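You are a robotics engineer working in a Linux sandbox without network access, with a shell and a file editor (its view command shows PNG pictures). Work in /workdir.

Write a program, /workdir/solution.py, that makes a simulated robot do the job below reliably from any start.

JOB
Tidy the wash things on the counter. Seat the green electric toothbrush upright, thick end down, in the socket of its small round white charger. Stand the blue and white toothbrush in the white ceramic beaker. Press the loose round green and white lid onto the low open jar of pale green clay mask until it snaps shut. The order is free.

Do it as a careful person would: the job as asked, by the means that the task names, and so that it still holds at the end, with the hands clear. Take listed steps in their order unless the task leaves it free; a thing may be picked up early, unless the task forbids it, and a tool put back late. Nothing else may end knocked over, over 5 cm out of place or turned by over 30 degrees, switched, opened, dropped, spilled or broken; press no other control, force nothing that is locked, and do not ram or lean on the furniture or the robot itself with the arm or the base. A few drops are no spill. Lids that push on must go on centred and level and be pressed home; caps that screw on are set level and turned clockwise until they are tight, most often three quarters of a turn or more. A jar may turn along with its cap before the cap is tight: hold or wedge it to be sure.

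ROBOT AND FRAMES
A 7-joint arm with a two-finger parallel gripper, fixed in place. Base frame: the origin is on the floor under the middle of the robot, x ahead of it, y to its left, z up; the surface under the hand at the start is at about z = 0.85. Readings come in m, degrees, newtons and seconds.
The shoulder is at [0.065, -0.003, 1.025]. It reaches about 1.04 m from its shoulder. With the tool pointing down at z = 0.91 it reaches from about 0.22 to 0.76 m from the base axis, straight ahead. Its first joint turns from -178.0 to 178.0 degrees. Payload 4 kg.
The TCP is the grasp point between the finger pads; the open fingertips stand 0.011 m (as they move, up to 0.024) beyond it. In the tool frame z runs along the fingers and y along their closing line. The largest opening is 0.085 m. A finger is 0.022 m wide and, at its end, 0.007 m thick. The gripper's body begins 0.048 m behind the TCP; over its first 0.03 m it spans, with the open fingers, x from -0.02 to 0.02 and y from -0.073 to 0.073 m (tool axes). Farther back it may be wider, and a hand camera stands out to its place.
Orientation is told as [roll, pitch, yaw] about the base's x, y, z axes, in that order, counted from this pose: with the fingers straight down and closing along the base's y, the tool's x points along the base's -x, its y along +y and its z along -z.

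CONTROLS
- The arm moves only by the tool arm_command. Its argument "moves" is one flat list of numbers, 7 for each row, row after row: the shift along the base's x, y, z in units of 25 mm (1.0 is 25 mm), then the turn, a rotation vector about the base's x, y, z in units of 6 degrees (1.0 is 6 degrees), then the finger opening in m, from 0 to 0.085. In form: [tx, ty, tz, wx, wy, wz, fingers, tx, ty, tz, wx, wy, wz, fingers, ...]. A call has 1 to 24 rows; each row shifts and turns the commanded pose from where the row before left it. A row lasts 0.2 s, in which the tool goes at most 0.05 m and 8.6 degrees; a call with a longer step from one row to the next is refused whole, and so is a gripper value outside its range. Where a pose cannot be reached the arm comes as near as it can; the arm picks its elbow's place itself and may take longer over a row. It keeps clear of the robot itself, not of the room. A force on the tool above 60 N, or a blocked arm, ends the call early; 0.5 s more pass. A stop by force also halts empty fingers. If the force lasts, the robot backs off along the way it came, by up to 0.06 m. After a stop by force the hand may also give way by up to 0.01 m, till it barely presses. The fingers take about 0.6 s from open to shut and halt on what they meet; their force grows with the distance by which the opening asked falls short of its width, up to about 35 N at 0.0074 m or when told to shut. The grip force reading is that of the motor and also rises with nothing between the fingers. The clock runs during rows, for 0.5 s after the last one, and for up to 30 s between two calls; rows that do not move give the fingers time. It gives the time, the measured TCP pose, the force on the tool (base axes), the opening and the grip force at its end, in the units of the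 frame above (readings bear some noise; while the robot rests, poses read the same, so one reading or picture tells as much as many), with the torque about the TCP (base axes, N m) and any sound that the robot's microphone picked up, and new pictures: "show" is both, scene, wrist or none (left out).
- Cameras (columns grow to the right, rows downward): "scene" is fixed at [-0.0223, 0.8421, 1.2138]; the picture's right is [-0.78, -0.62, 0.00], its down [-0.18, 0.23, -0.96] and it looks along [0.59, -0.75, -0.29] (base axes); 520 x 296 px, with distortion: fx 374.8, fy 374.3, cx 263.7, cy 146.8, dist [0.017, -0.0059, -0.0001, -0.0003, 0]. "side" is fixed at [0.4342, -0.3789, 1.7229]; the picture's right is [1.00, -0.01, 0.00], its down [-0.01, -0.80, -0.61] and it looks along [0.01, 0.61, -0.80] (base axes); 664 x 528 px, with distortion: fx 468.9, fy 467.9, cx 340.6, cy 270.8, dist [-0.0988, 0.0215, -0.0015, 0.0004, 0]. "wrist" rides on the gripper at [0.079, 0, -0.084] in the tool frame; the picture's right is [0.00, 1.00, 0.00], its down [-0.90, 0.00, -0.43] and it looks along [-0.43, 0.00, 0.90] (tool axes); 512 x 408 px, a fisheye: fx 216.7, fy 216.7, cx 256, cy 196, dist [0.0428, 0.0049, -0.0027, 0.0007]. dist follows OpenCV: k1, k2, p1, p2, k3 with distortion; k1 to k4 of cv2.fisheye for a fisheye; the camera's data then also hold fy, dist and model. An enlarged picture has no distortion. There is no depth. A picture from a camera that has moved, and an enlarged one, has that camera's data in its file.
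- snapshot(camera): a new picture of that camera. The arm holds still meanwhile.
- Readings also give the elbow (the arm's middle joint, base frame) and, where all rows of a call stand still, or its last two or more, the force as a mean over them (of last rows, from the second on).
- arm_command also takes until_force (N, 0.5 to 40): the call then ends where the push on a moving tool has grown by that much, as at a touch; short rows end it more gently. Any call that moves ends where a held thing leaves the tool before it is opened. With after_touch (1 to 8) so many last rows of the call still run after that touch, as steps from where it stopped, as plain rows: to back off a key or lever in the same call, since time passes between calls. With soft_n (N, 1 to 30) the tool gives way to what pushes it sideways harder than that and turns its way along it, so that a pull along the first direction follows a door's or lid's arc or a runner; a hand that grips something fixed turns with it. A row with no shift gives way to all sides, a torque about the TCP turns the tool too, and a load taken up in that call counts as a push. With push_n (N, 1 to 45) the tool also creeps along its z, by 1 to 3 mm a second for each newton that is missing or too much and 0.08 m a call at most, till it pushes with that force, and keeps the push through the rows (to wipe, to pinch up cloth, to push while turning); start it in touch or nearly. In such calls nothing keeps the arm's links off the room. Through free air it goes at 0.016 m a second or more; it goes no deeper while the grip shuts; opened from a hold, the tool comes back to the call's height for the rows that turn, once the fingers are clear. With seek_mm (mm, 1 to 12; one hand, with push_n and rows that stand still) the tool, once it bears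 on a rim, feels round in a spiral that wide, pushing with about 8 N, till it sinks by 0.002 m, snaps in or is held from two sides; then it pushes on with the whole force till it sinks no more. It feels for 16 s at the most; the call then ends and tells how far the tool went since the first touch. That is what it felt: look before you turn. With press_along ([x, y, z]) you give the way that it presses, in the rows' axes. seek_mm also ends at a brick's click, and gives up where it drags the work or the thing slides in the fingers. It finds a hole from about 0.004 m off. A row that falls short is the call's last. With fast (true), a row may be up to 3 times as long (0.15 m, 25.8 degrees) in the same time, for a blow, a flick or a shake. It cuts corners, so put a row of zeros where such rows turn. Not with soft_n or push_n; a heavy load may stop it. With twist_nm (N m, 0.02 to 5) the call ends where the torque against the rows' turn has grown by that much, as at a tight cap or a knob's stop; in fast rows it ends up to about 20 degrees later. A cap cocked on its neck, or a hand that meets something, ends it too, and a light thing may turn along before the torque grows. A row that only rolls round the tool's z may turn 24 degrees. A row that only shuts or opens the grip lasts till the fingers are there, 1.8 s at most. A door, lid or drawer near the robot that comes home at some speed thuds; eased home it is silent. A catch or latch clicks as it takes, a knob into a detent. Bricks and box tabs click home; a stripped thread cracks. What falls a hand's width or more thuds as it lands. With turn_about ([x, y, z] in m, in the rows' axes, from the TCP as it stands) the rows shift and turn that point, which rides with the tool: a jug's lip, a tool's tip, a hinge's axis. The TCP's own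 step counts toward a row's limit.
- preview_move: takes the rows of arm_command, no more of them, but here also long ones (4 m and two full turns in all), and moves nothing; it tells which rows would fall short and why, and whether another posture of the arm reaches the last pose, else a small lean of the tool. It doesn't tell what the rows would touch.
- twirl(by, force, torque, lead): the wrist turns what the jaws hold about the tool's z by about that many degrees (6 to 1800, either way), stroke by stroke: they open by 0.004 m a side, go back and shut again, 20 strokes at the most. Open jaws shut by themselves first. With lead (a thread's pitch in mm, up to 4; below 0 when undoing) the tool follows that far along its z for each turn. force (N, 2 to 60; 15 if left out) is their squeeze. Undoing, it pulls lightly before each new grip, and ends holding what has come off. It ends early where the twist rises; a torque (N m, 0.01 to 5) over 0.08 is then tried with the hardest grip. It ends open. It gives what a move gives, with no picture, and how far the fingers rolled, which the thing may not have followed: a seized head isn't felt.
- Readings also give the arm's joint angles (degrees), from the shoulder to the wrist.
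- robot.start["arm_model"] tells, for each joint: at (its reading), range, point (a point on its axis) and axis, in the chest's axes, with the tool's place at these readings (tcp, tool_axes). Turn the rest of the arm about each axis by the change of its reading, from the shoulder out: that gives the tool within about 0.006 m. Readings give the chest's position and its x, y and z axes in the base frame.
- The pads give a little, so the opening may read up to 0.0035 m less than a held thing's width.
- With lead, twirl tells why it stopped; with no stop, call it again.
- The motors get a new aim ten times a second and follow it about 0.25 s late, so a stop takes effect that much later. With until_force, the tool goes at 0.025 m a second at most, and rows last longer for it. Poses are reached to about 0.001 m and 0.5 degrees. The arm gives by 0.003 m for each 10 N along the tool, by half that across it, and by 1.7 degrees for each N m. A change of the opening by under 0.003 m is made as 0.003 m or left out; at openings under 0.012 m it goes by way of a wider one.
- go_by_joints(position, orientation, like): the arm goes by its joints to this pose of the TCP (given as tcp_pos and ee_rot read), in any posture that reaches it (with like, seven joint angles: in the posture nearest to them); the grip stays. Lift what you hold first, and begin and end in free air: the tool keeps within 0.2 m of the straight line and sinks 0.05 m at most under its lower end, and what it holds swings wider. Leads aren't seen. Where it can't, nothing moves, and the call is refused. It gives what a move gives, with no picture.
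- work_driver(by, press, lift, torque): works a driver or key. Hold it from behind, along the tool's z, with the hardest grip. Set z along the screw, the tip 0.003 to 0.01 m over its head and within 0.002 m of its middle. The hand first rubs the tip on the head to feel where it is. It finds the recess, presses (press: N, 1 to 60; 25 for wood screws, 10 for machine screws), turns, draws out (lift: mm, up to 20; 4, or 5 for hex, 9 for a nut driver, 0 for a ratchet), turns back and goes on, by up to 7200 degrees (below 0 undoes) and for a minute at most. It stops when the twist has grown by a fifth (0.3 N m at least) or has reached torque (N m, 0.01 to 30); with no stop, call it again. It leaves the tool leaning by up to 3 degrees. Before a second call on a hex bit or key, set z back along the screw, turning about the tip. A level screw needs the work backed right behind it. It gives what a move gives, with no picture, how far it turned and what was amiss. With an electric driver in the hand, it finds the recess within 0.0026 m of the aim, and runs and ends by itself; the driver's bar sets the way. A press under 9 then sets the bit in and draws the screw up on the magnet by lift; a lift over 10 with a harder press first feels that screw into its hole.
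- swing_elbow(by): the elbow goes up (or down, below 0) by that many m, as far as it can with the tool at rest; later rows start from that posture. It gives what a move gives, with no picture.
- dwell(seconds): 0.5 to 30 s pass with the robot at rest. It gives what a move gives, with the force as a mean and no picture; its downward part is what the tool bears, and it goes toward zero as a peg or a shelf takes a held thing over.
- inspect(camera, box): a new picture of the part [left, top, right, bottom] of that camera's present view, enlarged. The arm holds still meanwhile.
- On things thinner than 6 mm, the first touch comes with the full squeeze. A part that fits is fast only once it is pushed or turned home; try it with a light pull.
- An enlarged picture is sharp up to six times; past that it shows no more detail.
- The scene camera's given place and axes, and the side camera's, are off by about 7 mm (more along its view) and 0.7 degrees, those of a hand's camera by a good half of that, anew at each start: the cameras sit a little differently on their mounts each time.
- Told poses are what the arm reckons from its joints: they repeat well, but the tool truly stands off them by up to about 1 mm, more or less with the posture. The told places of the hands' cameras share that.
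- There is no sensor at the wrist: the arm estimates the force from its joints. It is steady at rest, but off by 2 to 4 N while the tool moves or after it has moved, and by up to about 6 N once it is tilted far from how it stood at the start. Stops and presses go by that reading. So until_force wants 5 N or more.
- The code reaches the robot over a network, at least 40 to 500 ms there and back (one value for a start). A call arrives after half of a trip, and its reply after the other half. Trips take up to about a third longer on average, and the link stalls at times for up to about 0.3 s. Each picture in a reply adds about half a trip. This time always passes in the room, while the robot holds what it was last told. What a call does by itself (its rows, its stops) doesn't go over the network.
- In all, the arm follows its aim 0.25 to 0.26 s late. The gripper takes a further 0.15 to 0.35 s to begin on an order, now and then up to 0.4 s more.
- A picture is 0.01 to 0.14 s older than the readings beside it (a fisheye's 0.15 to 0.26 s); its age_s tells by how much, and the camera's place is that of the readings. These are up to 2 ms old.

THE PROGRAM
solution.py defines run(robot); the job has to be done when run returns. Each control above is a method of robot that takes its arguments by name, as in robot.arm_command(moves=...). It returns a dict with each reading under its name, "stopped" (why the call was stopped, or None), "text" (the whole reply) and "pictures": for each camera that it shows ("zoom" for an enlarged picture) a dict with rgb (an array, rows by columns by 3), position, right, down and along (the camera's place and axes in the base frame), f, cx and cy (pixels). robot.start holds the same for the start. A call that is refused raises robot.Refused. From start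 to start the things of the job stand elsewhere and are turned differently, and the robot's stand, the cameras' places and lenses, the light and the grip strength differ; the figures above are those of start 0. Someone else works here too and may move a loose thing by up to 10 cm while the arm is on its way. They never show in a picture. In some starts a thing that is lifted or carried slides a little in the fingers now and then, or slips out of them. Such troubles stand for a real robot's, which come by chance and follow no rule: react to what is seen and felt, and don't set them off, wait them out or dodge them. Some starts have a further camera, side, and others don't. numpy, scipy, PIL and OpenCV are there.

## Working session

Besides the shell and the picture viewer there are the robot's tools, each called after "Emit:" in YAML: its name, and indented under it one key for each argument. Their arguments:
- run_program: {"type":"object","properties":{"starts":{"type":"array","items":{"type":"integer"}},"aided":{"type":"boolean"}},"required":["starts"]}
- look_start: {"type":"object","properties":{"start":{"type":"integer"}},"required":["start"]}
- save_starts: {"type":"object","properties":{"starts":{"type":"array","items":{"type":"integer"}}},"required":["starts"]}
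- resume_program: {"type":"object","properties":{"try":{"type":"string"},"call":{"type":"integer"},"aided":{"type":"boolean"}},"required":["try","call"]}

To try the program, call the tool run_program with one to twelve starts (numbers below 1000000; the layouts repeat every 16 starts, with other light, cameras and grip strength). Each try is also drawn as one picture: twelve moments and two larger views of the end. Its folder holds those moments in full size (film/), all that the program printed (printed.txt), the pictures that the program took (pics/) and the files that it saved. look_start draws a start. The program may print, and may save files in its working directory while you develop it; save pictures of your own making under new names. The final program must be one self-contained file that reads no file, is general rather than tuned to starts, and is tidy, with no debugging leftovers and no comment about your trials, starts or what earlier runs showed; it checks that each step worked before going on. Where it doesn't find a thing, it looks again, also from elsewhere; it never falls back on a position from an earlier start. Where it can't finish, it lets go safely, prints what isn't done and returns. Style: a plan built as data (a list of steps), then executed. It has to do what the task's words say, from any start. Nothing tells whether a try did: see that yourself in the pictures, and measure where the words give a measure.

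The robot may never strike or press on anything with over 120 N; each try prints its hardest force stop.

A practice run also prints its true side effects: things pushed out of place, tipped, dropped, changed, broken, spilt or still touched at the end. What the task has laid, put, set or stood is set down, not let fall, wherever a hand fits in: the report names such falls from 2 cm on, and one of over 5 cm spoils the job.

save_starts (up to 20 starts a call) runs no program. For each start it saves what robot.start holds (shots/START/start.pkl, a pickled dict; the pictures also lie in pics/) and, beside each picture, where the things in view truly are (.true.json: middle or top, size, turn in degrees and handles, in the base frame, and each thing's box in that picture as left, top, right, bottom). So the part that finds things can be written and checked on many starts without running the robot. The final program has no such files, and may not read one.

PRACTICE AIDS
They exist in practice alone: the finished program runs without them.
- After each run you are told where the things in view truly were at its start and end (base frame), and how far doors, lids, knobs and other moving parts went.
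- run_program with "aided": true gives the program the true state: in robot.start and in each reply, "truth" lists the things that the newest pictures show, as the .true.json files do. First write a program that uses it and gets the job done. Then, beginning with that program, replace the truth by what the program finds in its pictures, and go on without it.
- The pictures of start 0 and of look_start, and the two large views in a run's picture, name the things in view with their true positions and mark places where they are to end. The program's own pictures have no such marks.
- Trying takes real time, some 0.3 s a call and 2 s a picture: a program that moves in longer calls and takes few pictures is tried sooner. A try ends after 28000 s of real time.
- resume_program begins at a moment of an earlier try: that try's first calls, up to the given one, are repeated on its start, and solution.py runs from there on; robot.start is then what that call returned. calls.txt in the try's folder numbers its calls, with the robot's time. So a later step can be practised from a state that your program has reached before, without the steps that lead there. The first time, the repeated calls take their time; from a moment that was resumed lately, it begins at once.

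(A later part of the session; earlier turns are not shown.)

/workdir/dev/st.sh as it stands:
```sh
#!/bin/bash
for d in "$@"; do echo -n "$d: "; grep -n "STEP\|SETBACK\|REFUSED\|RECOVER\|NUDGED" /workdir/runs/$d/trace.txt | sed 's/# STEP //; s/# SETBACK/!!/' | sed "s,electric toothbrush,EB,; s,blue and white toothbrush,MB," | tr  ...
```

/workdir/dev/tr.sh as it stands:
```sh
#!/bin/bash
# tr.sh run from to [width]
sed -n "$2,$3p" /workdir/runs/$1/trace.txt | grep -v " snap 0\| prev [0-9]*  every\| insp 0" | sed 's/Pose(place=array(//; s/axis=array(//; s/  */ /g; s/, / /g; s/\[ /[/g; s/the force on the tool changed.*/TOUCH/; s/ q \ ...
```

Emit:
run_program:
  starts: [48,49,50,51,52,53,54,55,56,57,58,59]
  aided: true

```text
start 48: the program ran to its end; ended at 206 s after 169 calls; force stops 0; side effects: none; picture: runs/014_start48/film.png
truly, at the start (base frame, m): electric toothbrush middle [0.303, 0.274, 0.864], turned -138.0 degrees; charging cup top [0.669, 0.54, 0.863], turned 132.0 degrees; toothbrush middle [0.434, 0.176, 0.858], turned 42.0 degrees; brush mug top [0.651, 0.403, 0.857], turned 89.0 degrees; clay mask jar middle [0.596, -0.112, 0.875], turned -136.0 degrees; toothbrush key middle [0.307, 0.269, 0.878], slid to -0.0 (shut 0.0, open 0.002); tumbler middle [0.497, 0.387, 0.903], turned 132.0 degrees; hair dryer middle [0.419, 0.547, 0.888], turned 132.0 degrees; tumbler middle [0.541, 0.292, 0.903], turned 132.0 degrees; coaster middle [0.497, 0.387, 0.852], turned 132.0 degrees; hair dryer switch middle [0.462, 0.513, 0.904], slid to 0.0 (shut 0.0, open 0.016); coaster middle [0.541, 0.292, 0.852], turned 132.0 degrees; toothbrush beaker middle [0.651, 0.403, 0.903], turned 89.0 degrees
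truly, at the end (base frame, m): electric toothbrush middle [0.667, 0.538, 0.978], turned 149.0 degrees; charging cup top [0.669, 0.54, 0.863], turned 132.0 degrees; toothbrush middle [0.653, 0.426, 0.95], turned 83.0 degrees; brush mug top [0.651, 0.403, 0.857], turned 89.0 degrees; clay mask jar middle [0.597, -0.111, 0.875], turned -136.0 degrees; lid middle [0.597, -0.111, 0.898], turned 88.0 degrees; lid middle [0.8, 0.001, 0.932], turned -38.0 degrees; small shower gel bottle middle [0.8, 0.001, 0.893], turned -38.0 degrees; lid middle [0.801, 0.135, 0.938], turned -53.0 degrees; lid middle [0.767, 0.173, 0.938], turned -44.0 degrees; small shampoo bottle middle [0.801, 0.135, 0.899], turned -53.0 degrees; small conditioner bottle middle [0.767, 0.173, 0.899], turned -44.0 degrees; guest tray middle [0.718, 0.182, 0.861], turned 132.0 degrees; nail brush middle [0.903, 0.079, 0.867], turned -153.0 degrees; tumbler middle [0.541, 0.292, 0.903], turned 132.0 degrees; top right drawer middle [0.843, -0.199, 0.667], slid to 0.0 (shut 0.0, open 0.42)
truly, parts that move: toothbrush key slides from 0 (shut) to 2 (open) mm: -0 at the start, -0 to -0 on the way, -0 at the end; hair dryer switch slides from 0 (shut) to 16 (open) mm: 0 at the start, 0 to 0 on the way, 0 at the end; top left drawer slides from 0 (shut) to 420 (open) mm: 0 at the start, 0 to 0 on the way, 0 at the end; left cupboard door turns from 0 (shut) to 100 (open) degrees: 0 at the start, 0 to 0 on the way, 0 at the end; top right drawer slides from 0 (shut) to 420 (open) mm: 0 at the start, 0 to 0 on the way, 0 at the end
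the MB has to be laid down and gripped anew.
All done.

start 49: the program ran to its end; ended at 187 s after 129 calls; force stops 0; side effects: none; picture: runs/014_start49/film.png
truly, at the start (base frame, m): electric toothbrush middle [0.341, 0.255, 0.864], turned -137.0 degrees; charging cup top [0.701, 0.53, 0.863], turned 133.0 degrees; toothbrush middle [0.476, 0.08, 0.858], turned 29.0 degrees; brush mug top [0.701, 0.399, 0.857], turned -130.0 degrees; clay mask jar middle [0.527, -0.053, 0.875], turned 0.0 degrees; toothbrush key middle [0.346, 0.25, 0.878], slid to -0.0 (shut 0.0, open 0.002); hair dryer middle [0.451, 0.531, 0.888], turned 133.0 degrees; hair dryer switch middle [0.495, 0.498, 0.904], slid to 0.0 (shut 0.0, open 0.016); tumbler middle [0.532, 0.373, 0.903], turned 133.0 degrees
truly, at the end (base frame, m): electric toothbrush middle [0.7, 0.529, 0.978], turned 147.0 degrees; charging cup top [0.701, 0.53, 0.863], turned 133.0 degrees; toothbrush middle [0.716, 0.416, 0.949], turned 48.0 degrees; brush mug top [0.701, 0.399, 0.857], turned -130.0 degrees; clay mask jar middle [0.528, -0.053, 0.875], turned 0.0 degrees; lid middle [0.528, -0.053, 0.898], turned -10.0 degrees; lid middle [0.845, -0.006, 0.932], turned -37.0 degrees; small shower gel bottle middle [0.845, -0.006, 0.893], turned -37.0 degrees; tumbler middle [0.579, 0.279, 0.903], turned 133.0 degrees; guest tray middle [0.759, 0.174, 0.861], turned 133.0 degrees; lid middle [0.808, 0.165, 0.938], turned -43.0 degrees; lid middle [0.842, 0.128, 0.938], turned -52.0 degrees; coaster middle [0.579, 0.279, 0.852], turned 133.0 degrees; small conditioner bottle middle [0.808, 0.165, 0.899], turned -43.0 degrees; small shampoo bottle middle [0.842, 0.128, 0.899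], turned -52.0 degrees; tumbler middle [0.532, 0.373, 0.903], turned 133.0 degrees
truly, parts that move: toothbrush key slides from 0 (shut) to 2 (open) mm: -0 at the start, -0 to -0 on the way, -0 at the end; hair dryer switch slides from 0 (shut) to 16 (open) mm: 0 at the start, 0 to 0 on the way, 0 at the end; top left drawer slides from 0 (shut) to 420 (open) mm: 0 at the start, 0 to 0 on the way, 0 at the end; left cupboard door turns from 0 (shut) to 100 (open) degrees: 0 at the start, 0 to 0 on the way, 0 at the end
All done.

start 50: the program ran to its end; ended at 174 s after 132 calls; force stops 0; side effects: none; picture: runs/014_start50/film.png
truly, at the start (base frame, m): electric toothbrush middle [0.351, 0.013, 0.864], turned -174.0 degrees; charging cup top [0.803, 0.016, 0.863], turned 96.0 degrees; toothbrush middle [0.428, -0.329, 0.858], turned 32.0 degrees; brush mug top [0.791, -0.323, 0.857], turned 22.0 degrees; clay mask jar middle [0.36, -0.471, 0.875], turned -3.0 degrees; tumbler middle [0.555, -0.111, 0.903], turned 96.0 degrees; lid middle [0.67, -0.34, 0.938], turned -80.0 degrees; coaster middle [0.555, -0.111, 0.852], turned 96.0 degrees; toothbrush key middle [0.352, 0.006, 0.878], slid to -0.0 (shut 0.0, open 0.002); lid middle [0.675, -0.39, 0.938], turned -89.0 degrees; lid middle [0.596, -0.499, 0.932], turned -74.0 degrees; guest tray middle [0.636, -0.303, 0.861], turned 96.0 degrees; small conditioner bottle middle [0.67, -0.34, 0.899], turned -80.0 degrees; tumbler middle [0.574, -0.008, 0.903], turned 96.0 degrees; small shampoo bottle middle [0.675, -0.39, 0.899], turned -89.0 degrees; small shower gel bottle middle [0.596, -0.499, 0.893], turned -74.0 degrees
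truly, at the end (base frame, m): electric toothbrush middle [0.801, 0.015, 0.978], turned 111.0 degrees; charging cup top [0.803, 0.016, 0.863], turned 96.0 degrees; toothbrush middle [0.806, -0.324, 0.941], turned -4.0 degrees; brush mug top [0.791, -0.323, 0.857], turned 22.0 degrees; clay mask jar middle [0.36, -0.471, 0.875], turned -3.0 degrees; lid middle [0.36, -0.471, 0.898], turned -56.0 degrees; lid middle [0.596, -0.499, 0.932], turned -74.0 degrees; small shower gel bottle middle [0.596, -0.499, 0.893], turned -74.0 degrees; lid middle [0.675, -0.39, 0.938], turned -89.0 degrees; lid middle [0.67, -0.34, 0.938], turned -80.0 degrees; small shampoo bottle middle [0.675, -0.39, 0.899], turned -89.0 degrees; small conditioner bottle middle [0.67, -0.34, 0.899], turned -80.0 degrees; guest tray middle [0.636, -0.303, 0.861], turned 96.0 degrees; nail brush middle [0.726, -0.495, 0.867], turned 171.0 degrees; tumbler middle [0.555, -0.111, 0.903], turned 96.0 degrees; coaster middle [0.555, -0.111, 0.852], turned 96.0 degrees
truly, parts that move: toothbrush key slides from 0 (shut) to 2 (open) mm: -0 at the start, -0 to -0 on the way, -0 at the end; hair dryer switch slides from 0 (shut) to 16 (open) mm: 0 at the start, 0 to 0 on the way, 0 at the end; top left drawer slides from 0 (shut) to 420 (open) mm: 0 at the start, 0 to 0 on the way, 0 at the end; left cupboard door turns from 0 (shut) to 100 (open) degrees: 0 at the start, 0 to 0 on the way, 0 at the end; top right drawer slides from 0 (shut) to 420 (open) mm: 0 at the start, 0 to 0 on the way, 0 at the end
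All done.

start 51: the program ran to its end; ended at 239 s after 194 calls; force stops 0; side effects: none; picture: runs/014_start51/film.png
truly, at the start (base frame, m): electric toothbrush middle [0.312, 0.307, 0.864], turned -128.0 degrees; charging cup top [0.624, 0.634, 0.863], turned 142.0 degrees; toothbrush middle [0.484, 0.175, 0.858], turned 45.0 degrees; brush mug top [0.59, 0.5, 0.857], turned -111.0 degrees; clay mask jar middle [0.643, 0.188, 0.875], turned -8.0 degrees; lid middle [0.776, -0.031, 0.855], turned 142.0 degrees
truly, at the end (base frame, m): electric toothbrush middle [0.622, 0.632, 0.978], turned 28.0 degrees; charging cup top [0.624, 0.634, 0.863], turned 142.0 degrees; toothbrush middle [0.6, 0.52, 0.949], turned 61.0 degrees; brush mug top [0.59, 0.5, 0.857], turned -111.0 degrees; clay mask jar middle [0.642, 0.187, 0.875], turned -8.0 degrees; lid middle [0.642, 0.187, 0.898], turned -139.0 degrees; lid middle [0.787, 0.291, 0.938], turned -34.0 degrees; lid middle [0.826, 0.26, 0.938], turned -43.0 degrees; guest tray middle [0.737, 0.292, 0.861], turned 142.0 degrees; small conditioner bottle middle [0.787, 0.291, 0.899], turned -34.0 degrees; lid middle [0.85, 0.127, 0.932], turned -28.0 degrees; small shampoo bottle middle [0.826, 0.26, 0.899], turned -43.0 degrees; tumbler middle [0.543, 0.368, 0.903], turned 142.0 degrees; small shower gel bottle middle [0.85, 0.127, 0.893], turned -28.0 degrees; coaster middle [0.543, 0.368, 0.852], turned 142.0 degrees; nail brush middle [0.938, 0.224, 0.867], turned -143.0 degrees
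truly, parts that move: toothbrush key slides from 0 (shut) to 2 (open) mm: -0 at the start, -0 to -0 on the way, -0 at the end; hair dryer switch slides from 0 (shut) to 16 (open) mm: 0 at the start, 0 to 0 on the way, 0 at the end; make-up mirror light key slides from 0 (shut) to 2 (open) mm: -0 at the start, -0 to -0 on the way, -0 at the end
the EB is not where it was.
it slipped out of the fingers.
All done.

start 52: the program ran to its end; ended at 168 s after 130 calls; force stops 0; side effects: none; picture: runs/014_start52/film.png
truly, at the start (base frame, m): electric toothbrush middle [0.321, 0.266, 0.864], turned -141.0 degrees; charging cup top [0.698, 0.516, 0.863], turned 129.0 degrees; toothbrush middle [0.641, 0.086, 0.858], turned 133.0 degrees; brush mug top [0.809, 0.303, 0.857], turned -71.0 degrees; clay mask jar middle [0.591, -0.037, 0.875], turned -83.0 degrees; lid middle [0.698, -0.167, 0.855], turned 129.0 degrees
truly, at the end (base frame, m): electric toothbrush middle [0.697, 0.514, 0.978], turned 146.0 degrees; charging cup top [0.698, 0.516, 0.863], turned 129.0 degrees; toothbrush middle [0.823, 0.32, 0.949], turned 50.0 degrees; brush mug top [0.809, 0.303, 0.857], turned -71.0 degrees; clay mask jar middle [0.591, -0.037, 0.875], turned -83.0 degrees; lid middle [0.591, -0.037, 0.898], turned -131.0 degrees; lid middle [0.805, -0.029, 0.932], turned -41.0 degrees; small shower gel bottle middle [0.805, -0.029, 0.893], turned -41.0 degrees; lid middle [0.78, 0.144, 0.938], turned -47.0 degrees; lid middle [0.811, 0.106, 0.938], turned -56.0 degrees; guest tray middle [0.731, 0.157, 0.861], turned 129.0 degrees; small conditioner bottle middle [0.78, 0.144, 0.899], turned -47.0 degrees; small shampoo bottle middle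 [0.811, 0.106, 0.899], turned -56.0 degrees; tumbler middle [0.559, 0.274, 0.903], turned 129.0 degrees; coaster middle [0.559, 0.274, 0.852], turned 129.0 degrees; nail brush middle [0.912, 0.045, 0.867], turned -156.0 degrees
truly, parts that move: toothbrush key slides from 0 (shut) to 2 (open) mm: -0 at the start, -0 to -0 on the way, -0 at the end; hair dryer switch slides from 0 (shut) to 16 (open) mm: 0 at the start, 0 to 0 on the way, 0 at the end; top left drawer slides from 0 (shut) to 420 (open) mm: 0 at the start, 0 to 0 on the way, 0 at the end; left cupboard door turns from 0 (shut) to 100 (open) degrees: 0 at the start, 0 to 0 on the way, 0 at the end; top right drawer slides from 0 (shut) to 420 (open) mm: 0 at the start, 0 to 0 on the way, 0 at the end
All done.

start 53: the program ran to its end; ended at 424 s after 270 calls; force stops 0; side effects: none; picture: runs/014_start53/film.png
truly, at the start (base frame, m): electric toothbrush middle [0.06, 0.369, 0.864], turned -90.0 degrees; charging cup top [0.104, 0.819, 0.863], turned 180.0 degrees; toothbrush middle [0.281, 0.384, 0.858], turned 150.0 degrees; brush mug top [0.187, 0.688, 0.857], turned -5.0 degrees; clay mask jar middle [0.47, 0.344, 0.875], turned -68.0 degrees; toothbrush key middle [0.066, 0.369, 0.878], slid to -0.0 (shut 0.0, open 0.002); tumbler middle [0.104, 0.589, 0.903], turned 180.0 degrees; tumbler middle [0.204, 0.559, 0.903], turned 180.0 degrees; hair dryer middle [-0.067, 0.637, 0.888], turned 180.0 degrees; coaster middle [0.104, 0.589, 0.852], turned 180.0 degrees; coaster middle [0.204, 0.559, 0.852], turned 180.0 degrees; hair dryer switch middle [-0.014, 0.647, 0.904], slid to 0.0 (shut 0.0, open 0.016); toothbrush beaker middle [0.187, 0.688, 0.903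], turned -5.0 degrees
truly, at the end (base frame, m): electric toothbrush middle [0.105, 0.817, 0.978], turned -167.0 degrees; charging cup top [0.104, 0.819, 0.863], turned 180.0 degrees; toothbrush middle [0.182, 0.71, 0.949], turned 102.0 degrees; brush mug top [0.187, 0.688, 0.857], turned -5.0 degrees; clay mask jar middle [0.47, 0.345, 0.875], turned -68.0 degrees; lid middle [0.47, 0.345, 0.898], turned -41.0 degrees; lid middle [0.594, 0.558, 0.932], turned 10.0 degrees; small shower gel bottle middle [0.594, 0.558, 0.893], turned 10.0 degrees; lid middle [0.494, 0.648, 0.938], turned -5.0 degrees; lid middle [0.444, 0.648, 0.938], turned 4.0 degrees; guest tray middle [0.404, 0.618, 0.861], turned 180.0 degrees; small shampoo bottle middle [0.494, 0.648, 0.899], turned -5.0 degrees; small conditioner bottle middle [0.444, 0.648, 0.899], turned 4.0 degrees; tumbler middle [0.204, 0.559, 0.903], turned 180.0 degrees; coaster middle [0.204, 0.559, 0.852], turned 180.0 degrees; nail brush middle [0.604, 0.688, 0.867], turned -105.0 degrees
truly, parts that move: toothbrush key slides from 0 (shut) to 2 (open) mm: -0 at the start, -0 to -0 on the way, -0 at the end; hair dryer switch slides from 0 (shut) to 16 (open) mm: 0 at the start, 0 to 0 on the way, 0 at the end; top left drawer slides from 0 (shut) to 420 (open) mm: 0 at the start, 0 to 0 on the way, 0 at the end; left cupboard door turns from 0 (shut) to 100 (open) degrees: 0 at the start, 0 to 0 on the way, 0 at the end; top right drawer slides from 0 (shut) to 420 (open) mm: 0 at the start, 0 to 0 on the way, 0 at the end
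the MB is not where it was.
the MB has to be laid down and gripped anew.
it slipped out of the fingers.
the MB has to be laid down and gripped anew.
All done.

start 54: the program ran to its end; ended at 293 s after 182 calls; force stops 0; side effects: none; picture: runs/014_start54/film.png
truly, at the start (base frame, m): electric toothbrush middle [0.317, 0.289, 0.864], turned -137.0 degrees; charging cup top [0.677, 0.563, 0.863], turned 133.0 degrees; toothbrush middle [0.498, -0.038, 0.858], turned 129.0 degrees; brush mug top [0.61, 0.455, 0.857], turned 18.0 degrees; clay mask jar middle [0.625, 0.004, 0.875], turned -50.0 degrees; toothbrush key middle [0.321, 0.284, 0.878], slid to -0.0 (shut 0.0, open 0.002); tumbler middle [0.554, 0.313, 0.903], turned 133.0 degrees; coaster middle [0.554, 0.313, 0.852], turned 133.0 degrees
truly, at the end (base frame, m): electric toothbrush middle [0.676, 0.562, 0.978], turned -166.0 degrees; charging cup top [0.677, 0.563, 0.863], turned 133.0 degrees; toothbrush middle [0.612, 0.478, 0.949], turned 84.0 degrees; brush mug top [0.61, 0.455, 0.857], turned 18.0 degrees; clay mask jar middle [0.625, 0.004, 0.875], turned -50.0 degrees; lid middle [0.625, 0.004, 0.898], turned -128.0 degrees; lid middle [0.819, 0.027, 0.932], turned -37.0 degrees; small shower gel bottle middle [0.819, 0.027, 0.893], turned -37.0 degrees; lid middle [0.817, 0.161, 0.938], turned -52.0 degrees; lid middle [0.783, 0.198, 0.938], turned -43.0 degrees; small shampoo bottle middle [0.817, 0.161, 0.899], turned -52.0 degrees; small conditioner bottle middle [0.783, 0.198, 0.899], turned -43.0 degrees; guest tray middle [0.734, 0.207, 0.861], turned 133.0 degrees; tumbler middle [0.554, 0.313, 0.903], turned 133.0 degrees; nail brush middle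 [0.921, 0.108, 0.867], turned -152.0 degrees; coaster middle [0.554, 0.313, 0.852], turned 133.0 degrees
truly, parts that move: toothbrush key slides from 0 (shut) to 2 (open) mm: -0 at the start, -0 to -0 on the way, -0 at the end; hair dryer switch slides from 0 (shut) to 16 (open) mm: 0 at the start, 0 to 0 on the way, 0 at the end; make-up mirror light key slides from 0 (shut) to 2 (open) mm: -0 at the start, -0 to -0 on the way, -0 at the end
the arm did not get where it was sent.
All done.

start 55: the program ran to its end; ended at 171 s after 131 calls; force stops 0; side effects: none; picture: runs/014_start55/film.png
truly, at the start (base frame, m): electric toothbrush middle [0.379, 0.028, 0.864], turned -177.0 degrees; charging cup top [0.831, 0.009, 0.863], turned 93.0 degrees; toothbrush middle [0.336, -0.239, 0.858], turned -22.0 degrees; brush mug top [0.73, -0.079, 0.857], turned -21.0 degrees; clay mask jar middle [0.328, -0.654, 0.875], turned -146.0 degrees; toothbrush key middle [0.38, 0.021, 0.878], slid to -0.0 (shut 0.0, open 0.002); tumbler middle [0.602, -0.004, 0.903], turned 93.0 degrees; hair dryer middle [0.64, 0.17, 0.888], turned 93.0 degrees; tumbler middle [0.577, -0.105, 0.903], turned 93.0 degrees; hair dryer switch middle [0.653, 0.117, 0.904], slid to 0.0 (shut 0.0, open 0.016); coaster middle [0.602, -0.004, 0.852], turned 93.0 degrees; coaster middle [0.577, -0.105, 0.852], turned 93.0 degrees; toothbrush beaker middle [0.73, -0.079, 0.903], turned -21.0 degrees
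truly, at the end (base frame, m): electric toothbrush middle [0.831, 0.009, 0.978], turned 111.0 degrees; charging cup top [0.831, 0.009, 0.863], turned 93.0 degrees; toothbrush middle [0.752, -0.074, 0.949], turned 13.0 degrees; brush mug top [0.73, -0.079, 0.857], turned -21.0 degrees; clay mask jar middle [0.329, -0.654, 0.875], turned -146.0 degrees; lid middle [0.329, -0.654, 0.898], turned -23.0 degrees; lid middle [0.6, -0.495, 0.932], turned -77.0 degrees; small shower gel bottle middle [0.6, -0.495, 0.893], turned -77.0 degrees; top right drawer middle [0.51, -0.679, 0.667], slid to 0.0 (shut 0.0, open 0.42); face cloth middle [0.685, -0.727, 0.853], its own corners [[0.83, -0.848, 0.853], [0.811, -0.601, 0.853], [0.557, -0.615, 0.853], [0.576, -0.862, 0.853]], 100% lying open; lid middle [0.684, -0.39, 0.938], turned -92.0 degrees
truly, parts that move: toothbrush key slides from 0 (shut) to 2 (open) mm: -0 at the start, -0 to -0 on the way, -0 at the end; hair dryer switch slides from 0 (shut) to 16 (open) mm: 0 at the start, 0 to 0 on the way, 0 at the end; top left drawer slides from 0 (shut) to 420 (open) mm: 0 at the start, 0 to 0 on the way, 0 at the end; left cupboard door turns from 0 (shut) to 100 (open) degrees: 0 at the start, 0 to 0 on the way, 0 at the end; top right drawer slides from 0 (shut) to 420 (open) mm: 0 at the start, 0 to 0 on the way, 0 at the end
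All done.

start 56: the program ran to its end; ended at 384 s after 314 calls; force stops 0; side effects: none; picture: runs/014_start56/film.png
truly, at the start (base frame, m): electric toothbrush middle [0.306, 0.29, 0.864], turned -134.0 degrees; charging cup top [0.651, 0.583, 0.863], turned 136.0 degrees; toothbrush middle [0.515, -0.023, 0.858], turned 131.0 degrees; brush mug top [0.675, 0.475, 0.857], turned -159.0 degrees; clay mask jar middle [0.625, 0.005, 0.875], turned -144.0 degrees; toothbrush key middle [0.311, 0.286, 0.878], slid to -0.0 (shut 0.0, open 0.002)
truly, at the end (base frame, m): electric toothbrush middle [0.65, 0.583, 0.978], turned 152.0 degrees; charging cup top [0.651, 0.583, 0.863], turned 136.0 degrees; toothbrush middle [0.688, 0.493, 0.949], turned 55.0 degrees; clay mask jar middle [0.625, 0.005, 0.875], turned -144.0 degrees; lid middle [0.625, 0.005, 0.898], turned -111.0 degrees; lid middle [0.822, 0.056, 0.932], turned -34.0 degrees; small shower gel bottle middle [0.822, 0.056, 0.893], turned -34.0 degrees; lid middle [0.813, 0.19, 0.938], turned -49.0 degrees; lid middle [0.777, 0.225, 0.938], turned -40.0 degrees; small shampoo bottle middle [0.813, 0.19, 0.899], turned -49.0 degrees; small conditioner bottle middle [0.777, 0.225, 0.899], turned -40.0 degrees; guest tray middle [0.728, 0.231, 0.861], turned 136.0 degrees; tumbler middle [0.542, 0.327, 0.903], turned 136.0 degrees; nail brush middle [0.92, 0.142, 0.867], turned -149.0 degrees; coaster middle [0.542, 0.327, 0.852], turned 136.0 degrees
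truly, parts that move: toothbrush key slides from 0 (shut) to 2 (open) mm: -0 at the start, -0 to -0 on the way, -0 at the end; hair dryer switch slides from 0 (shut) to 16 (open) mm: 0 at the start, 0 to 0 on the way, 0 at the end; top left drawer slides from 0 (shut) to 420 (open) mm: 0 at the start, 0 to 0 on the way, 0 at the end; left cupboard door turns from 0 (shut) to 100 (open) degrees: 0 at the start, 0 to 0 on the way, 0 at the end
it slipped out of the fingers.
the MB has to be laid down and gripped anew.
it slipped out of the fingers.
the MB has to be laid down and gripped anew.
it slipped out of the fingers.
the MB has to be laid down and gripped anew.
All done.

start 57: the program ran to its end; ended at 190 s after 133 calls; force stops 0; side effects: none; picture: runs/014_start57/film.png
truly, at the start (base frame, m): electric toothbrush middle [0.016, 0.377, 0.864], turned -87.0 degrees; charging cup top [0.036, 0.829, 0.863], turned -177.0 degrees; toothbrush middle [0.227, 0.459, 0.858], turned -170.0 degrees; brush mug top [0.09, 0.722, 0.857], turned -116.0 degrees; clay mask jar middle [0.272, 0.367, 0.875], turned 118.0 degrees; toothbrush key middle [0.023, 0.377, 0.878], slid to -0.0 (shut 0.0, open 0.002); tumbler middle [0.15, 0.574, 0.903], turned -177.0 degrees
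truly, at the end (base frame, m): electric toothbrush middle [0.037, 0.827, 0.978], turned -163.0 degrees; charging cup top [0.036, 0.829, 0.863], turned -177.0 degrees; toothbrush middle [0.081, 0.743, 0.949], turned 111.0 degrees; brush mug top [0.09, 0.722, 0.857], turned -116.0 degrees; clay mask jar middle [0.273, 0.366, 0.875], turned 118.0 degrees; lid middle [0.273, 0.366, 0.898], turned -24.0 degrees; tumbler middle [0.15, 0.574, 0.903], turned -177.0 degrees; coaster middle [0.15, 0.574, 0.852], turned -177.0 degrees; guest tray middle [0.347, 0.645, 0.861], turned -177.0 degrees; lid middle [0.385, 0.677, 0.938], turned 7.0 degrees; tumbler middle [0.049, 0.599, 0.903], turned -177.0 degrees; small conditioner bottle middle [0.385, 0.677, 0.899], turned 7.0 degrees; lid middle [0.435, 0.68, 0.938], turned -2.0 degrees; lid middle [0.54, 0.595, 0.932], turned 13.0 degrees; coaster middle [0.049, 0.599, 0.852], turned -177.0 degrees; small shampoo bottle middle [0.435, 0.68, 0.899], turned -2.0 degrees
truly, parts that move: toothbrush key slides from 0 (shut) to 2 (open) mm: -0 at the start, -0 to -0 on the way, -0 at the end; hair dryer switch slides from 0 (shut) to 16 (open) mm: 0 at the start, 0 to 0 on the way, 0 at the end; left cupboard door turns from 0 (shut) to 100 (open) degrees: 0 at the start, 0 to 0 on the way, 0 at the end; top right drawer slides from 0 (shut) to 420 (open) mm: 0 at the start, 0 to 0 on the way, 0 at the end
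Looking from short of a viewpoint: the arm did not get where it was se
All done.

start 58: the program ran to its end; ended at 249 s after 201 calls; force stops 0; side effects: none; picture: runs/014_start58/film.png
truly, at the start (base frame, m): electric toothbrush middle [0.365, 0.248, 0.864], turned -142.0 degrees; charging cup top [0.745, 0.493, 0.863], turned 128.0 degrees; toothbrush middle [0.539, 0.112, 0.858], turned 38.0 degrees; brush mug top [0.729, 0.349, 0.857], turned 142.0 degrees; clay mask jar middle [0.558, -0.041, 0.875], turned -52.0 degrees; toothbrush key middle [0.369, 0.243, 0.878], slid to -0.0 (shut 0.0, open 0.002); tumbler middle [0.603, 0.253, 0.903], turned 128.0 degrees; tumbler middle [0.565, 0.35, 0.903], turned 128.0 degrees; coaster middle [0.603, 0.253, 0.852], turned 128.0 degrees; coaster middle [0.565, 0.35, 0.852], turned 128.0 degrees; hair dryer middle [0.496, 0.514, 0.888], turned 128.0 degrees
truly, at the end (base frame, m): electric toothbrush middle [0.743, 0.492, 0.978], turned 157.0 degrees; charging cup top [0.745, 0.493, 0.863], turned 128.0 degrees; toothbrush middle [0.737, 0.363, 0.942], turned 59.0 degrees; brush mug top [0.729, 0.349, 0.857], turned 142.0 degrees; clay mask jar middle [0.558, -0.041, 0.875], turned -52.0 degrees; lid middle [0.558, -0.041, 0.898], turned -86.0 degrees; lid middle [0.846, -0.052, 0.932], turned -42.0 degrees; small shower gel bottle middle [0.846, -0.052, 0.893], turned -42.0 degrees; lid middle [0.823, 0.121, 0.938], turned -48.0 degrees; guest tray middle [0.775, 0.134, 0.861], turned 128.0 degrees; tumbler middle [0.603, 0.253, 0.903], turned 128.0 degrees; lid middle [0.854, 0.082, 0.938], turned -57.0 degrees; small conditioner bottle middle [0.823, 0.121, 0.899],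 turned -48.0 degrees; coaster middle [0.603, 0.253, 0.852], turned 128.0 degrees; small shampoo bottle middle [0.854, 0.082, 0.899], turned -57.0 degrees; tumbler middle [0.565, 0.35, 0.903], turned 128.0 degrees
truly, parts that move: toothbrush key slides from 0 (shut) to 2 (open) mm: -0 at the start, -0 to -0 on the way, -0 at the end; hair dryer switch slides from 0 (shut) to 16 (open) mm: 0 at the start, 0 to 0 on the way, 0 at the end; top left drawer slides from 0 (shut) to 420 (open) mm: 0 at the start, 0 to 0 on the way, 0 at the end; left cupboard door turns from 0 (shut) to 100 (open) degrees: 0 at the start, 0 to 0 on the way, 0 at the end; top right drawer slides from 0 (shut) to 420 (open) mm: 0 at the start, 0 to 0 on the way, 0 at the end
it slipped out of the fingers.
the MB has to be laid down and gripped anew.
All done.

start 59: the program ran to its end; ended at 325 s after 194 calls; force stops 0; side effects: none; picture: runs/014_start59/film.png
truly, at the start (base frame, m): electric toothbrush middle [0.377, 0.05, 0.864], turned -174.0 degrees; charging cup top [0.83, 0.051, 0.863], turned 96.0 degrees; toothbrush middle [0.516, -0.433, 0.858], turned -91.0 degrees; brush mug top [0.717, 0.046, 0.857], turned 62.0 degrees; clay mask jar middle [0.383, -0.393, 0.875], turned -136.0 degrees; tumbler middle [0.581, -0.075, 0.903], turned 96.0 degrees; lid middle [0.695, -0.304, 0.938], turned -80.0 degrees; coaster middle [0.581, -0.075, 0.852], turned 96.0 degrees; lid middle [0.62, -0.463, 0.932], turned -74.0 degrees; toothbrush key middle [0.378, 0.043, 0.878], slid to -0.0 (shut 0.0, open 0.002); lid middle [0.7, -0.354, 0.938], turned -89.0 degrees; guest tray middle [0.661, -0.268, 0.861], turned 96.0 degrees; small conditioner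 bottle middle [0.695, -0.304, 0.899], turned -80.0 degrees; lid middle [0.455, -0.519, 0.855], turned 96.0 degrees; small shower gel bottle middle [0.62, -0.463, 0.893], turned -74.0 degrees; small shampoo bottle middle [0.7, -0.354, 0.899], turned -89.0 degrees
truly, at the end (base frame, m): electric toothbrush middle [0.83, 0.051, 0.978], turned -4.0 degrees; charging cup top [0.83, 0.051, 0.863], turned 96.0 degrees; toothbrush middle [0.732, 0.041, 0.941], turned -18.0 degrees; brush mug top [0.717, 0.046, 0.857], turned 62.0 degrees; clay mask jar middle [0.382, -0.393, 0.875], turned -137.0 degrees; lid middle [0.382, -0.393, 0.898], turned -51.0 degrees; lid middle [0.62, -0.463, 0.932], turned -74.0 degrees; small shower gel bottle middle [0.62, -0.463, 0.893], turned -74.0 degrees; lid middle [0.7, -0.354, 0.938], turned -89.0 degrees; lid middle [0.695, -0.304, 0.938], turned -80.0 degrees; small shampoo bottle middle [0.7, -0.354, 0.899], turned -89.0 degrees; guest tray middle [0.661, -0.268, 0.861], turned 96.0 degrees; small conditioner bottle middle [0.695, -0.304, 0.899], turned -80.0 degrees; tumbler middle [0.581, -0.075, 0.903], turned 96.0 degrees; nail brush middle [0.75, -0.459, 0.867], turned 171.0 degrees; coaster middle [0.581, -0.075, 0.852], turned 96.0 degrees
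truly, parts that move: toothbrush key slides from 0 (shut) to 2 (open) mm: -0 at the start, -0 to -0 on the way, -0 at the end; hair dryer switch slides from 0 (shut) to 16 (open) mm: 0 at the start, 0 to 0 on the way, 0 at the end; top left drawer slides from 0 (shut) to 420 (open) mm: 0 at the start, 0 to 0 on the way, 0 at the end; top right drawer slides from 0 (shut) to 420 (open) mm: 0 at the start, 0 to 0 on the way, 0 at the end
the EB is not where it was.
the MB has to be laid down and gripped anew.
All done.
```

```bash
cd /workdir/dev && ./st.sh 014_start54 014_start56 014_start53 014_start58 014_start59 014_start51
```

```text
014_start54: 1:locate;44:pick_up;73:carry_to_charger;83:seat_in_charger;106:!! the arm did not get where it was sent;122:locate;158:pick_up;188:carry_to_charger;200:seat_in_charger;222:draw_back;226:check_charger;231:locate;232:pick_up;262:carry_to_beaker;272:stand_in_beaker;283:draw_back;286:check_beaker;289:locate;290:pick_up;315:carry_to_jar;325:set_lid_on;347:check_lid;352:press_lid;360:check_lid;

014_start56: 1:locate;44:pick_up;71:carry_to_charger;81:seat_in_charger;105:draw_back;108:check_charger;113:locate;114:pick_up;144:carry_to_beaker;155:stand_in_beaker;163:!! it slipped out of the fingers;169:locate;200:pick_up;226:!! the MB has to be laid down and gripped anew;241:locate;271:pick_up;302:carry_to_beaker;308:!! it slipped out of the fingers;312:locate;342:pick_up;367:!! the MB has to be laid down and gripped anew;370:# RECOVER FAILED it slipped out of the fingers;376:locate;406:pick_up;431:!! the MB has to be laid down and gripped anew;444:locate;474:pick_up;504:carry_to_beaker;516:stand_in_beaker;527:draw_back;530:check_beaker;533:locate;534:pick_up;560:carry_to_jar;573:set_lid_on;597:check_lid;602:press_lid;610:check_lid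;

014_start53: 1:locate;44:pick_up;73:carry_to_charger;86:seat_in_charger;109:draw_back;113:check_charger;118:locate;119:pick_up;136:!! the MB is not where it was;140:locate;170:pick_up;196:!! the MB has to be laid down and gripped anew;210:locate;241:pick_up;270:carry_to_beaker;276:!! it slipped out of the fingers;281:locate;313:pick_up;338:!! the MB has to be laid down and gripped anew;354:locate;385:pick_up;414:carry_to_beaker;424:stand_in_beaker;435:draw_back;438:check_beaker;441:locate;442:pick_up;467:carry_to_jar;477:set_lid_on;499:check_lid;504:press_lid;513:check_lid;

014_start58: 1:locate;44:pick_up;73:carry_to_charger;80:!! it slipped out of the fingers;86:locate;116:pick_up;145:carry_to_charger;155:seat_in_charger;179:draw_back;183:check_charger;188:locate;189:pick_up;215:!! the MB has to be laid down and gripped anew;229:locate;259:pick_up;289:carry_to_beaker;300:stand_in_beaker;311:draw_back;314:check_beaker;317:locate;318:pick_up;344:carry_to_jar;355:set_lid_on;377:check_lid;382:press_lid;390:check_lid;

014_start59: 1:locate;44:pick_up;63:!! the EB is not where it was;68:locate;98:pick_up;127:carry_to_charger;138:seat_in_charger;161:draw_back;164:check_charger;169:locate;170:pick_up;197:!! the MB has to be laid down and gripped anew;212:locate;242:pick_up;272:carry_to_beaker;283:stand_in_beaker;294:draw_back;297:check_beaker;300:locate;301:pick_up;328:carry_to_jar;339:set_lid_on;365:check_lid;370:press_lid;379:check_lid;

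014_start51: 1:locate;44:pick_up;64:!! the EB is not where it was;69:locate;99:pick_up;127:carry_to_charger;133:!! it slipped out of the fingers;141:locate;173:pick_up;201:carry_to_charger;213:seat_in_charger;236:draw_back;239:check_charger;244:locate;245:pick_up;275:carry_to_beaker;285:stand_in_beaker;296:draw_back;299:check_beaker;302:locate;303:pick_up;329:carry_to_jar;340:set_lid_on;364:check_lid;369:press_lid;381:check_lid;
```

```bash
cd /workdir/dev && ./tr.sh 014_start54 70 125 220; sed -n 100,106p ../runs/014_start54/trace.txt | cut -c1-420 | grep arm_
```

```text
# fit [-0.5149 -0.6367 0.0928 0.2812 0.258 -0.508 ] quality 0.99 of 222
# held electric toothbrush [0.09  0.0007 0.1097]) [-0.7022 0.0007 -0.712 ]) fit=0.0) middle [0.3159 0.2889 0.8996] [-0.6776 0.7354 0.0069]
# STEP carry_to_charger
# rated 5 [(0.0 0.001 ()) (0.0 0.002 ()) (0.0 0.002 ())]
# travel () arch 0.07 [0 0 0 0 0 1 0 0 0 0 0 0 0 0 0 0 0 0]
68 19 t: 80.3 [0.6548 0.5263 1.1173] [-0.5 -44.7 60.2] F [-0.9 -1.0 -1.3] w 0.0248
 TRUE electric toothbrush [0.662 0.538 1.09] 150.0 0
# rim charger 0.73
# measured charger [0.676  0.5636 0.8905]) [0. 0. 1.]) fit=0.0)
# STEP seat_in_charger
# fit [0.0917 -0.1325 0.0138 0.2176 0.1612 -0.6283] quality 0.93 of 223
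# held electric toothbrush [0.0903 0.0006 0.1093]) [-0.706  0.0001 -0.7082]) fit=0.0) middle [0.661 0.5379 1.09 ] [-0.0036 0.0063 1. ]
78 7 t: 84.9 [0.6703 0.5518 1.0654] [0.2 -44.7 59.8] F [-2.0 -0.8 -0.5] w 0.0248
 TRUE electric toothbrush [0.677 0.564 1.038] 150.0 0
 TRUE electric toothbrush [0.677 0.563 1.039] 150.0 0
# rim charger 0.54
# measured charger [0.6758 0.5629 0.8905]) [0. 0. 1.]) fit=0.0)
# fit [0.1308 0.2117 0.6897 -0.1956 0.1007 -0.4577] quality 0.94 of 215
# held electric toothbrush [0.0894 0.0006 0.1093]) [-0.7029 -0.0001 -0.7113]) fit=0.0) middle [0.6763 0.5636 1.0388] [0.0019 -0.0019 1. ]
87 5 t: 89.2 [0.6695 0.5512 1.04] [0.2 -44.7 59.8] F [-2.4 -1.8 2.1] w 0.0248
 TRUE electric toothbrush [0.677 0.563 1.013] 150.0 0
88 17 {'until_force': 10} t: 93.4 [0.6694 0.5518 1.0048] [-0.1 -45.7 60.0] F [-3.1 -2.1 11.0] w 0.0248
 TRUE electric toothbrush [0.677 0.564 0.978] 150.0 0
# seated at [0.6769 0.5656 0.8645]) [-0.01  -0.0152 0.9998]) fit=0.0)
90 7 t: 95.7 [0.669 0.5514 1.0466] [0.2 -44.7 59.8] F [-2.1 -1.7 -3.2] w 0.0248
 TRUE electric toothbrush [0.676 0.563 1.019] 150.0 0
# SETBACK the arm did not get where it was sent
92 1 t: 96.8 [0.6691 0.5513 1.0466] [0.2 -44.7 59.8] F [-2.0 -1.6 -3.2] w 0.0248
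# rated 100 [(0.0 0.008 ()) (0.0 0.008 ()) (0.0 0.008 ())]
94 4 t: 98.8 [0.6693 0.5516 1.0663] [0.2 -44.7 59.8] F [-2.5 -2.8 -1.2] w 0.0248
 TRUE electric toothbrush [0.676 0.563 1.039] 150.0 0
# travel () arch 0.15 [50 4 0 0 0 0 0 0 0 0 0 0 0 0 0 0 0 0]
97 19 t: 104.2 [0.4246 0.252 0.9182] [-0.1 45.2 134.0] F [0.7 0.1 -2.4] w 0.0248
 TRUE electric toothbrush [0.443 0.232 0.904] -136.0 90
98 13 {'until_force': 10} t: 107.7 [0.4245 0.2517 0.8804] [-0.2 45.2 134.0] F [0.5 0.8 -1.3] w 0.0248
 TRUE electric toothbrush [0.443 0.232 0.867] -136.0 90
99 2 t: 109.7 [0.4243 0.2516 0.8804] [0.5 45.2 134.5] F [-0.3 -0.7 -0.9] w 0.0448
 TRUE electric toothbrush [0.449 0.238 0.864] -136.0 90
100 8 t: 112.2 [0.4239 0.2524 1.0003] [0.5 45.1 134.4] F [1.4 0.3 -3.1] w 0.0448
 TRUE electric toothbrush [0.451 0.239 0.864] -136.0 90
101 2 t: 114.1 [0.424 0.2525 1.0011] [0.5 45.2 134.4] F [1.5 0.1 -3.6] w 0.0848
# STEP locate
# rated 1 [(0.0 0.0 ())]
# travel () arch 0.0 [0 0 0 0 0 0 0 0 0 0 0 0 0 0 0 0 0 0]
88 arm_ 17 {'until_force': 10} t: 93.4 [0.6694 0.5518 1.0048] [-0.1 -45.7 60.0] F [-3.1 -2.1 11.0] w 0.0248 g 42.6 q [29.5 49.1 -14.8 57.4 -12.0 32.7 -147.4]
90 arm_ 7  t: 95.7 [0.669 0.5514 1.0466] [0.2 -44.7 59.8] F [-2.1 -1.7 -3.2] w 0.0248 g 42.7 q [31.0 47.6 -12.4 51.3 -11.8 40.8 -150.0]
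```

```bash
cd /workdir/dev && ./tr.sh 014_start56 134 170 200; echo ...; ./tr.sh 014_start56 294 312 200; echo ...; ./tr.sh 014_start56 358 376 200
```

```text
120 4 t: 94.4 [0.4871 0.0084 0.8769] [-0.1 27.0 130.6] F [0.6 0.3 0.5] w 0.026
121 2 t: 95.8 [0.487 0.0084 0.8769] [-0.1 27.0 130.6] F [0.5 0.3 0.5] w 0.0076
 TRUE toothbrush [0.515 -0.023 0.858] 132.0 0
# grasped [0.1112 -0.0006 0.0809]) [-0.891  0.0043 -0.454 ]) fit=0.0)
123 5 t: 97.4 [0.4871 0.009 0.9127] [-0.1 27.0 130.6] F [0.5 0.8 -0.7] w 0.0076
 TRUE toothbrush [0.515 -0.023 0.894] 132.0 0
# fit [0.5592 -0.2968 -2.3669 -0.7465 1.5623 0.0865] quality 0.99 of 194
# held blue and white toothbrush [0.1098 -0.0017 0.0849]) [-0.8762 0.0191 -0.4815]) fit=0.0) middle [0.514 -0.0225 0.8899] [-0.6655 0.7457 0.0312]
# STEP carry_to_beaker
# rated 8 [(0.002 0.001 ()) (0.002 0.001 ()) (0.002 0.002 ())]
# travel () arch 0.04 [0 0 0 0 0 0 0 0 0 0 0 1 0 0 0 0 0 0]
132 19 t: 102.5 [0.647 0.4341 1.1279] [1.4 -46.9 54.1] F [0.7 0.2 -0.5] w 0.0076
 TRUE toothbrush [0.65 0.44 1.08] 49.0 76
 TRUE toothbrush [0.65 0.44 1.08] 50.0 76
# rim beaker 0.69
# measured beaker [0.6747 0.4747 0.9553]) [0. 0. 1.]) fit=0.0)
# STEP stand_in_beaker
# fit [-0.214 2.4902 -2.8995 -2.1557 0.3009 0.1256] quality 0.98 of 242
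# held blue and white toothbrush [0.1096 0.0014 0.0901]) [-0.8593 -0.0075 -0.5115]) fit=0.0) middle [0.6521 0.4441 1.0791] [0.1416 0.1616 0.9766]
142 7 t: 104.4 [0.6627 0.4569 1.1253] [1.0 -46.4 54.0] F [0.8 -1.6 -0.2] w 0.0 stopped in row 3: the held thing left the tool; the commanded pose is now the measured one
 TRUE electric toothbrush [0.65 0.584 0.978] 152.0 0
 TRUE toothbrush [0.604 0.466 0.866] 80.0 28
# SETBACK it slipped out of the fingers
144 1 t: 105.1 [0.6627 0.4566 1.1251] [1.0 -46.4 54.0] F [0.6 -1.4 -0.5] w 0.0
 TRUE electric toothbrush [0.65 0.583 0.978] 152.0 0
 TRUE toothbrush [0.609 0.465 0.858] 80.0 11
145 2 t: 106.5 [0.6627 0.4566 1.1252] [1.0 -46.5 54.0] F [0.6 -1.4 -0.5] w 0.02
146 2 t: 108.3 [0.6627 0.4566 1.1252] [1.0 -46.4 54.0] F [0.6 -1.4 -0.5] w 0.0852
# STEP locate
# rated 1 [(0.0 0.0 ())]
...
# grasped [0.1119 0.001  0.0808]) [-0.8926 -0.0032 -0.4509]) fit=0.0)
266 5 t: 194.6 [0.3218 0.3576 0.9122] [0.2 26.8 135.8] F [-0.5 -0.4 0.5] w 0.0076
 TRUE toothbrush [0.352 0.327 0.894] 135.0 1
 TRUE toothbrush [0.352 0.327 0.893] 135.0 1
# fit [-0.1556 -0.8396 -2.072 0.2762 1.2361 0.0069] quality 0.98 of 196
# held blue and white toothbrush [0.1107 0.002  0.0842]) [-0.8811 -0.0087 -0.4728]) fit=0.0) middle [0.3509 0.3275 0.8893] [-0.7095 0.7043 0.0247]
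# STEP carry_to_beaker
# rated 7 [(0.002 0.001 ()) (0.002 0.001 ()) (0.002 0.002 ())]
# travel () arch 0.07 [0 0 0 1 0 0 0 0 0 0 0 0 0 0 0 0 0 0]
275 18 t: 196.7 [0.3923 0.3897 1.0152] [-16.4 15.9 119.7] F [-0.1 0.2 0.1] w 0.0 stopped in row 5: the held thing left the tool; the commanded pose is now the measured one
 TRUE toothbrush [0.364 0.362 0.858] 130.0 0
# SETBACK it slipped out of the fingers
277 1 t: 197.5 [0.3926 0.3896 1.0157] [-16.5 15.9 119.7] F [0.1 0.2 0.2] w 0.0
278 2 t: 198.9 [0.3925 0.3896 1.0157] [-16.5 15.9 119.7] F [0.1 0.2 0.3] w 0.02
279 2 t: 200.7 [0.3925 0.3896 1.0157] [-16.5 15.9 119.7] F [0.1 0.2 0.2] w 0.0852
# STEP locate
...
# measured blue and white toothbrush [0.423  0.2901 0.8553]) [-0.6365 0.7713 -0. ]) fit=np.float64(0.9779375371449249))
327 4 t: 227.2 [0.3831 0.3393 0.8973] [0.2 14.9 129.5] F [0.6 -0.9 0.1] w 0.026
328 10 {'until_force': 10} t: 229.9 [0.3824 0.3399 0.8756] [0.2 14.8 129.5] F [1.2 -0.6 1.6] w 0.026 stopped in row 10: TOUCH
# touched -0.0017424207157320515
330 4 t: 231.2 [0.3825 0.3388 0.8768] [-0.2 15.2 129.4] F [1.1 -0.1 0.4] w 0.026
331 2 t: 232.8 [0.3825 0.3388 0.8768] [-0.2 15.2 129.4] F [1.1 -0.1 0.3] w 0.0152
# grasped [0.0555 -0.0003 0.0373]) [-0.965  0.0014 -0.2622]) fit=0.0)
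333 5 t: 234.4 [0.3825 0.3386 0.9118] [-0.2 15.2 129.4] F [1.5 0.5 -0.7] w 0.0056
 TRUE toothbrush [0.365 0.359 0.86] 130.0 1
# SETBACK the blue and white toothbrush has to be laid down and gripped anew
335 1 t: 234.8 [0.3825 0.3386 0.9119] [-0.2 15.2 129.4] F [1.4 0.6 -0.6] w 0.0 stopped in row 1: the held thing left the tool; the commanded pose is now the measured one
 TRUE toothbrush [0.365 0.358 0.858] 130.0 1
# RECOVER FAILED it slipped out of the fingers
337 1 t: 235.6 [0.3825 0.3386 0.9119] [-0.2 15.2 129.4] F [1.4 0.5 -0.7] w 0.0
 TRUE toothbrush [0.365 0.358 0.858] 130.0 0
338 2 t: 236.9 [0.3825 0.3386 0.9118] [-0.2 15.2 129.4] F [1.4 0.5 -0.6] w 0.02
339 7 t: 238.9 [0.3819 0.338 1.0206] [-0.3 15.2 129.4] F [0.6 -0.5 0.3] w 0.02
340 2 t: 240.7 [0.3819 0.338 1.0204] [-0.2 15.2 129.4] F [0.5 -0.5 0.3] w 0.0852
# STEP locate
```

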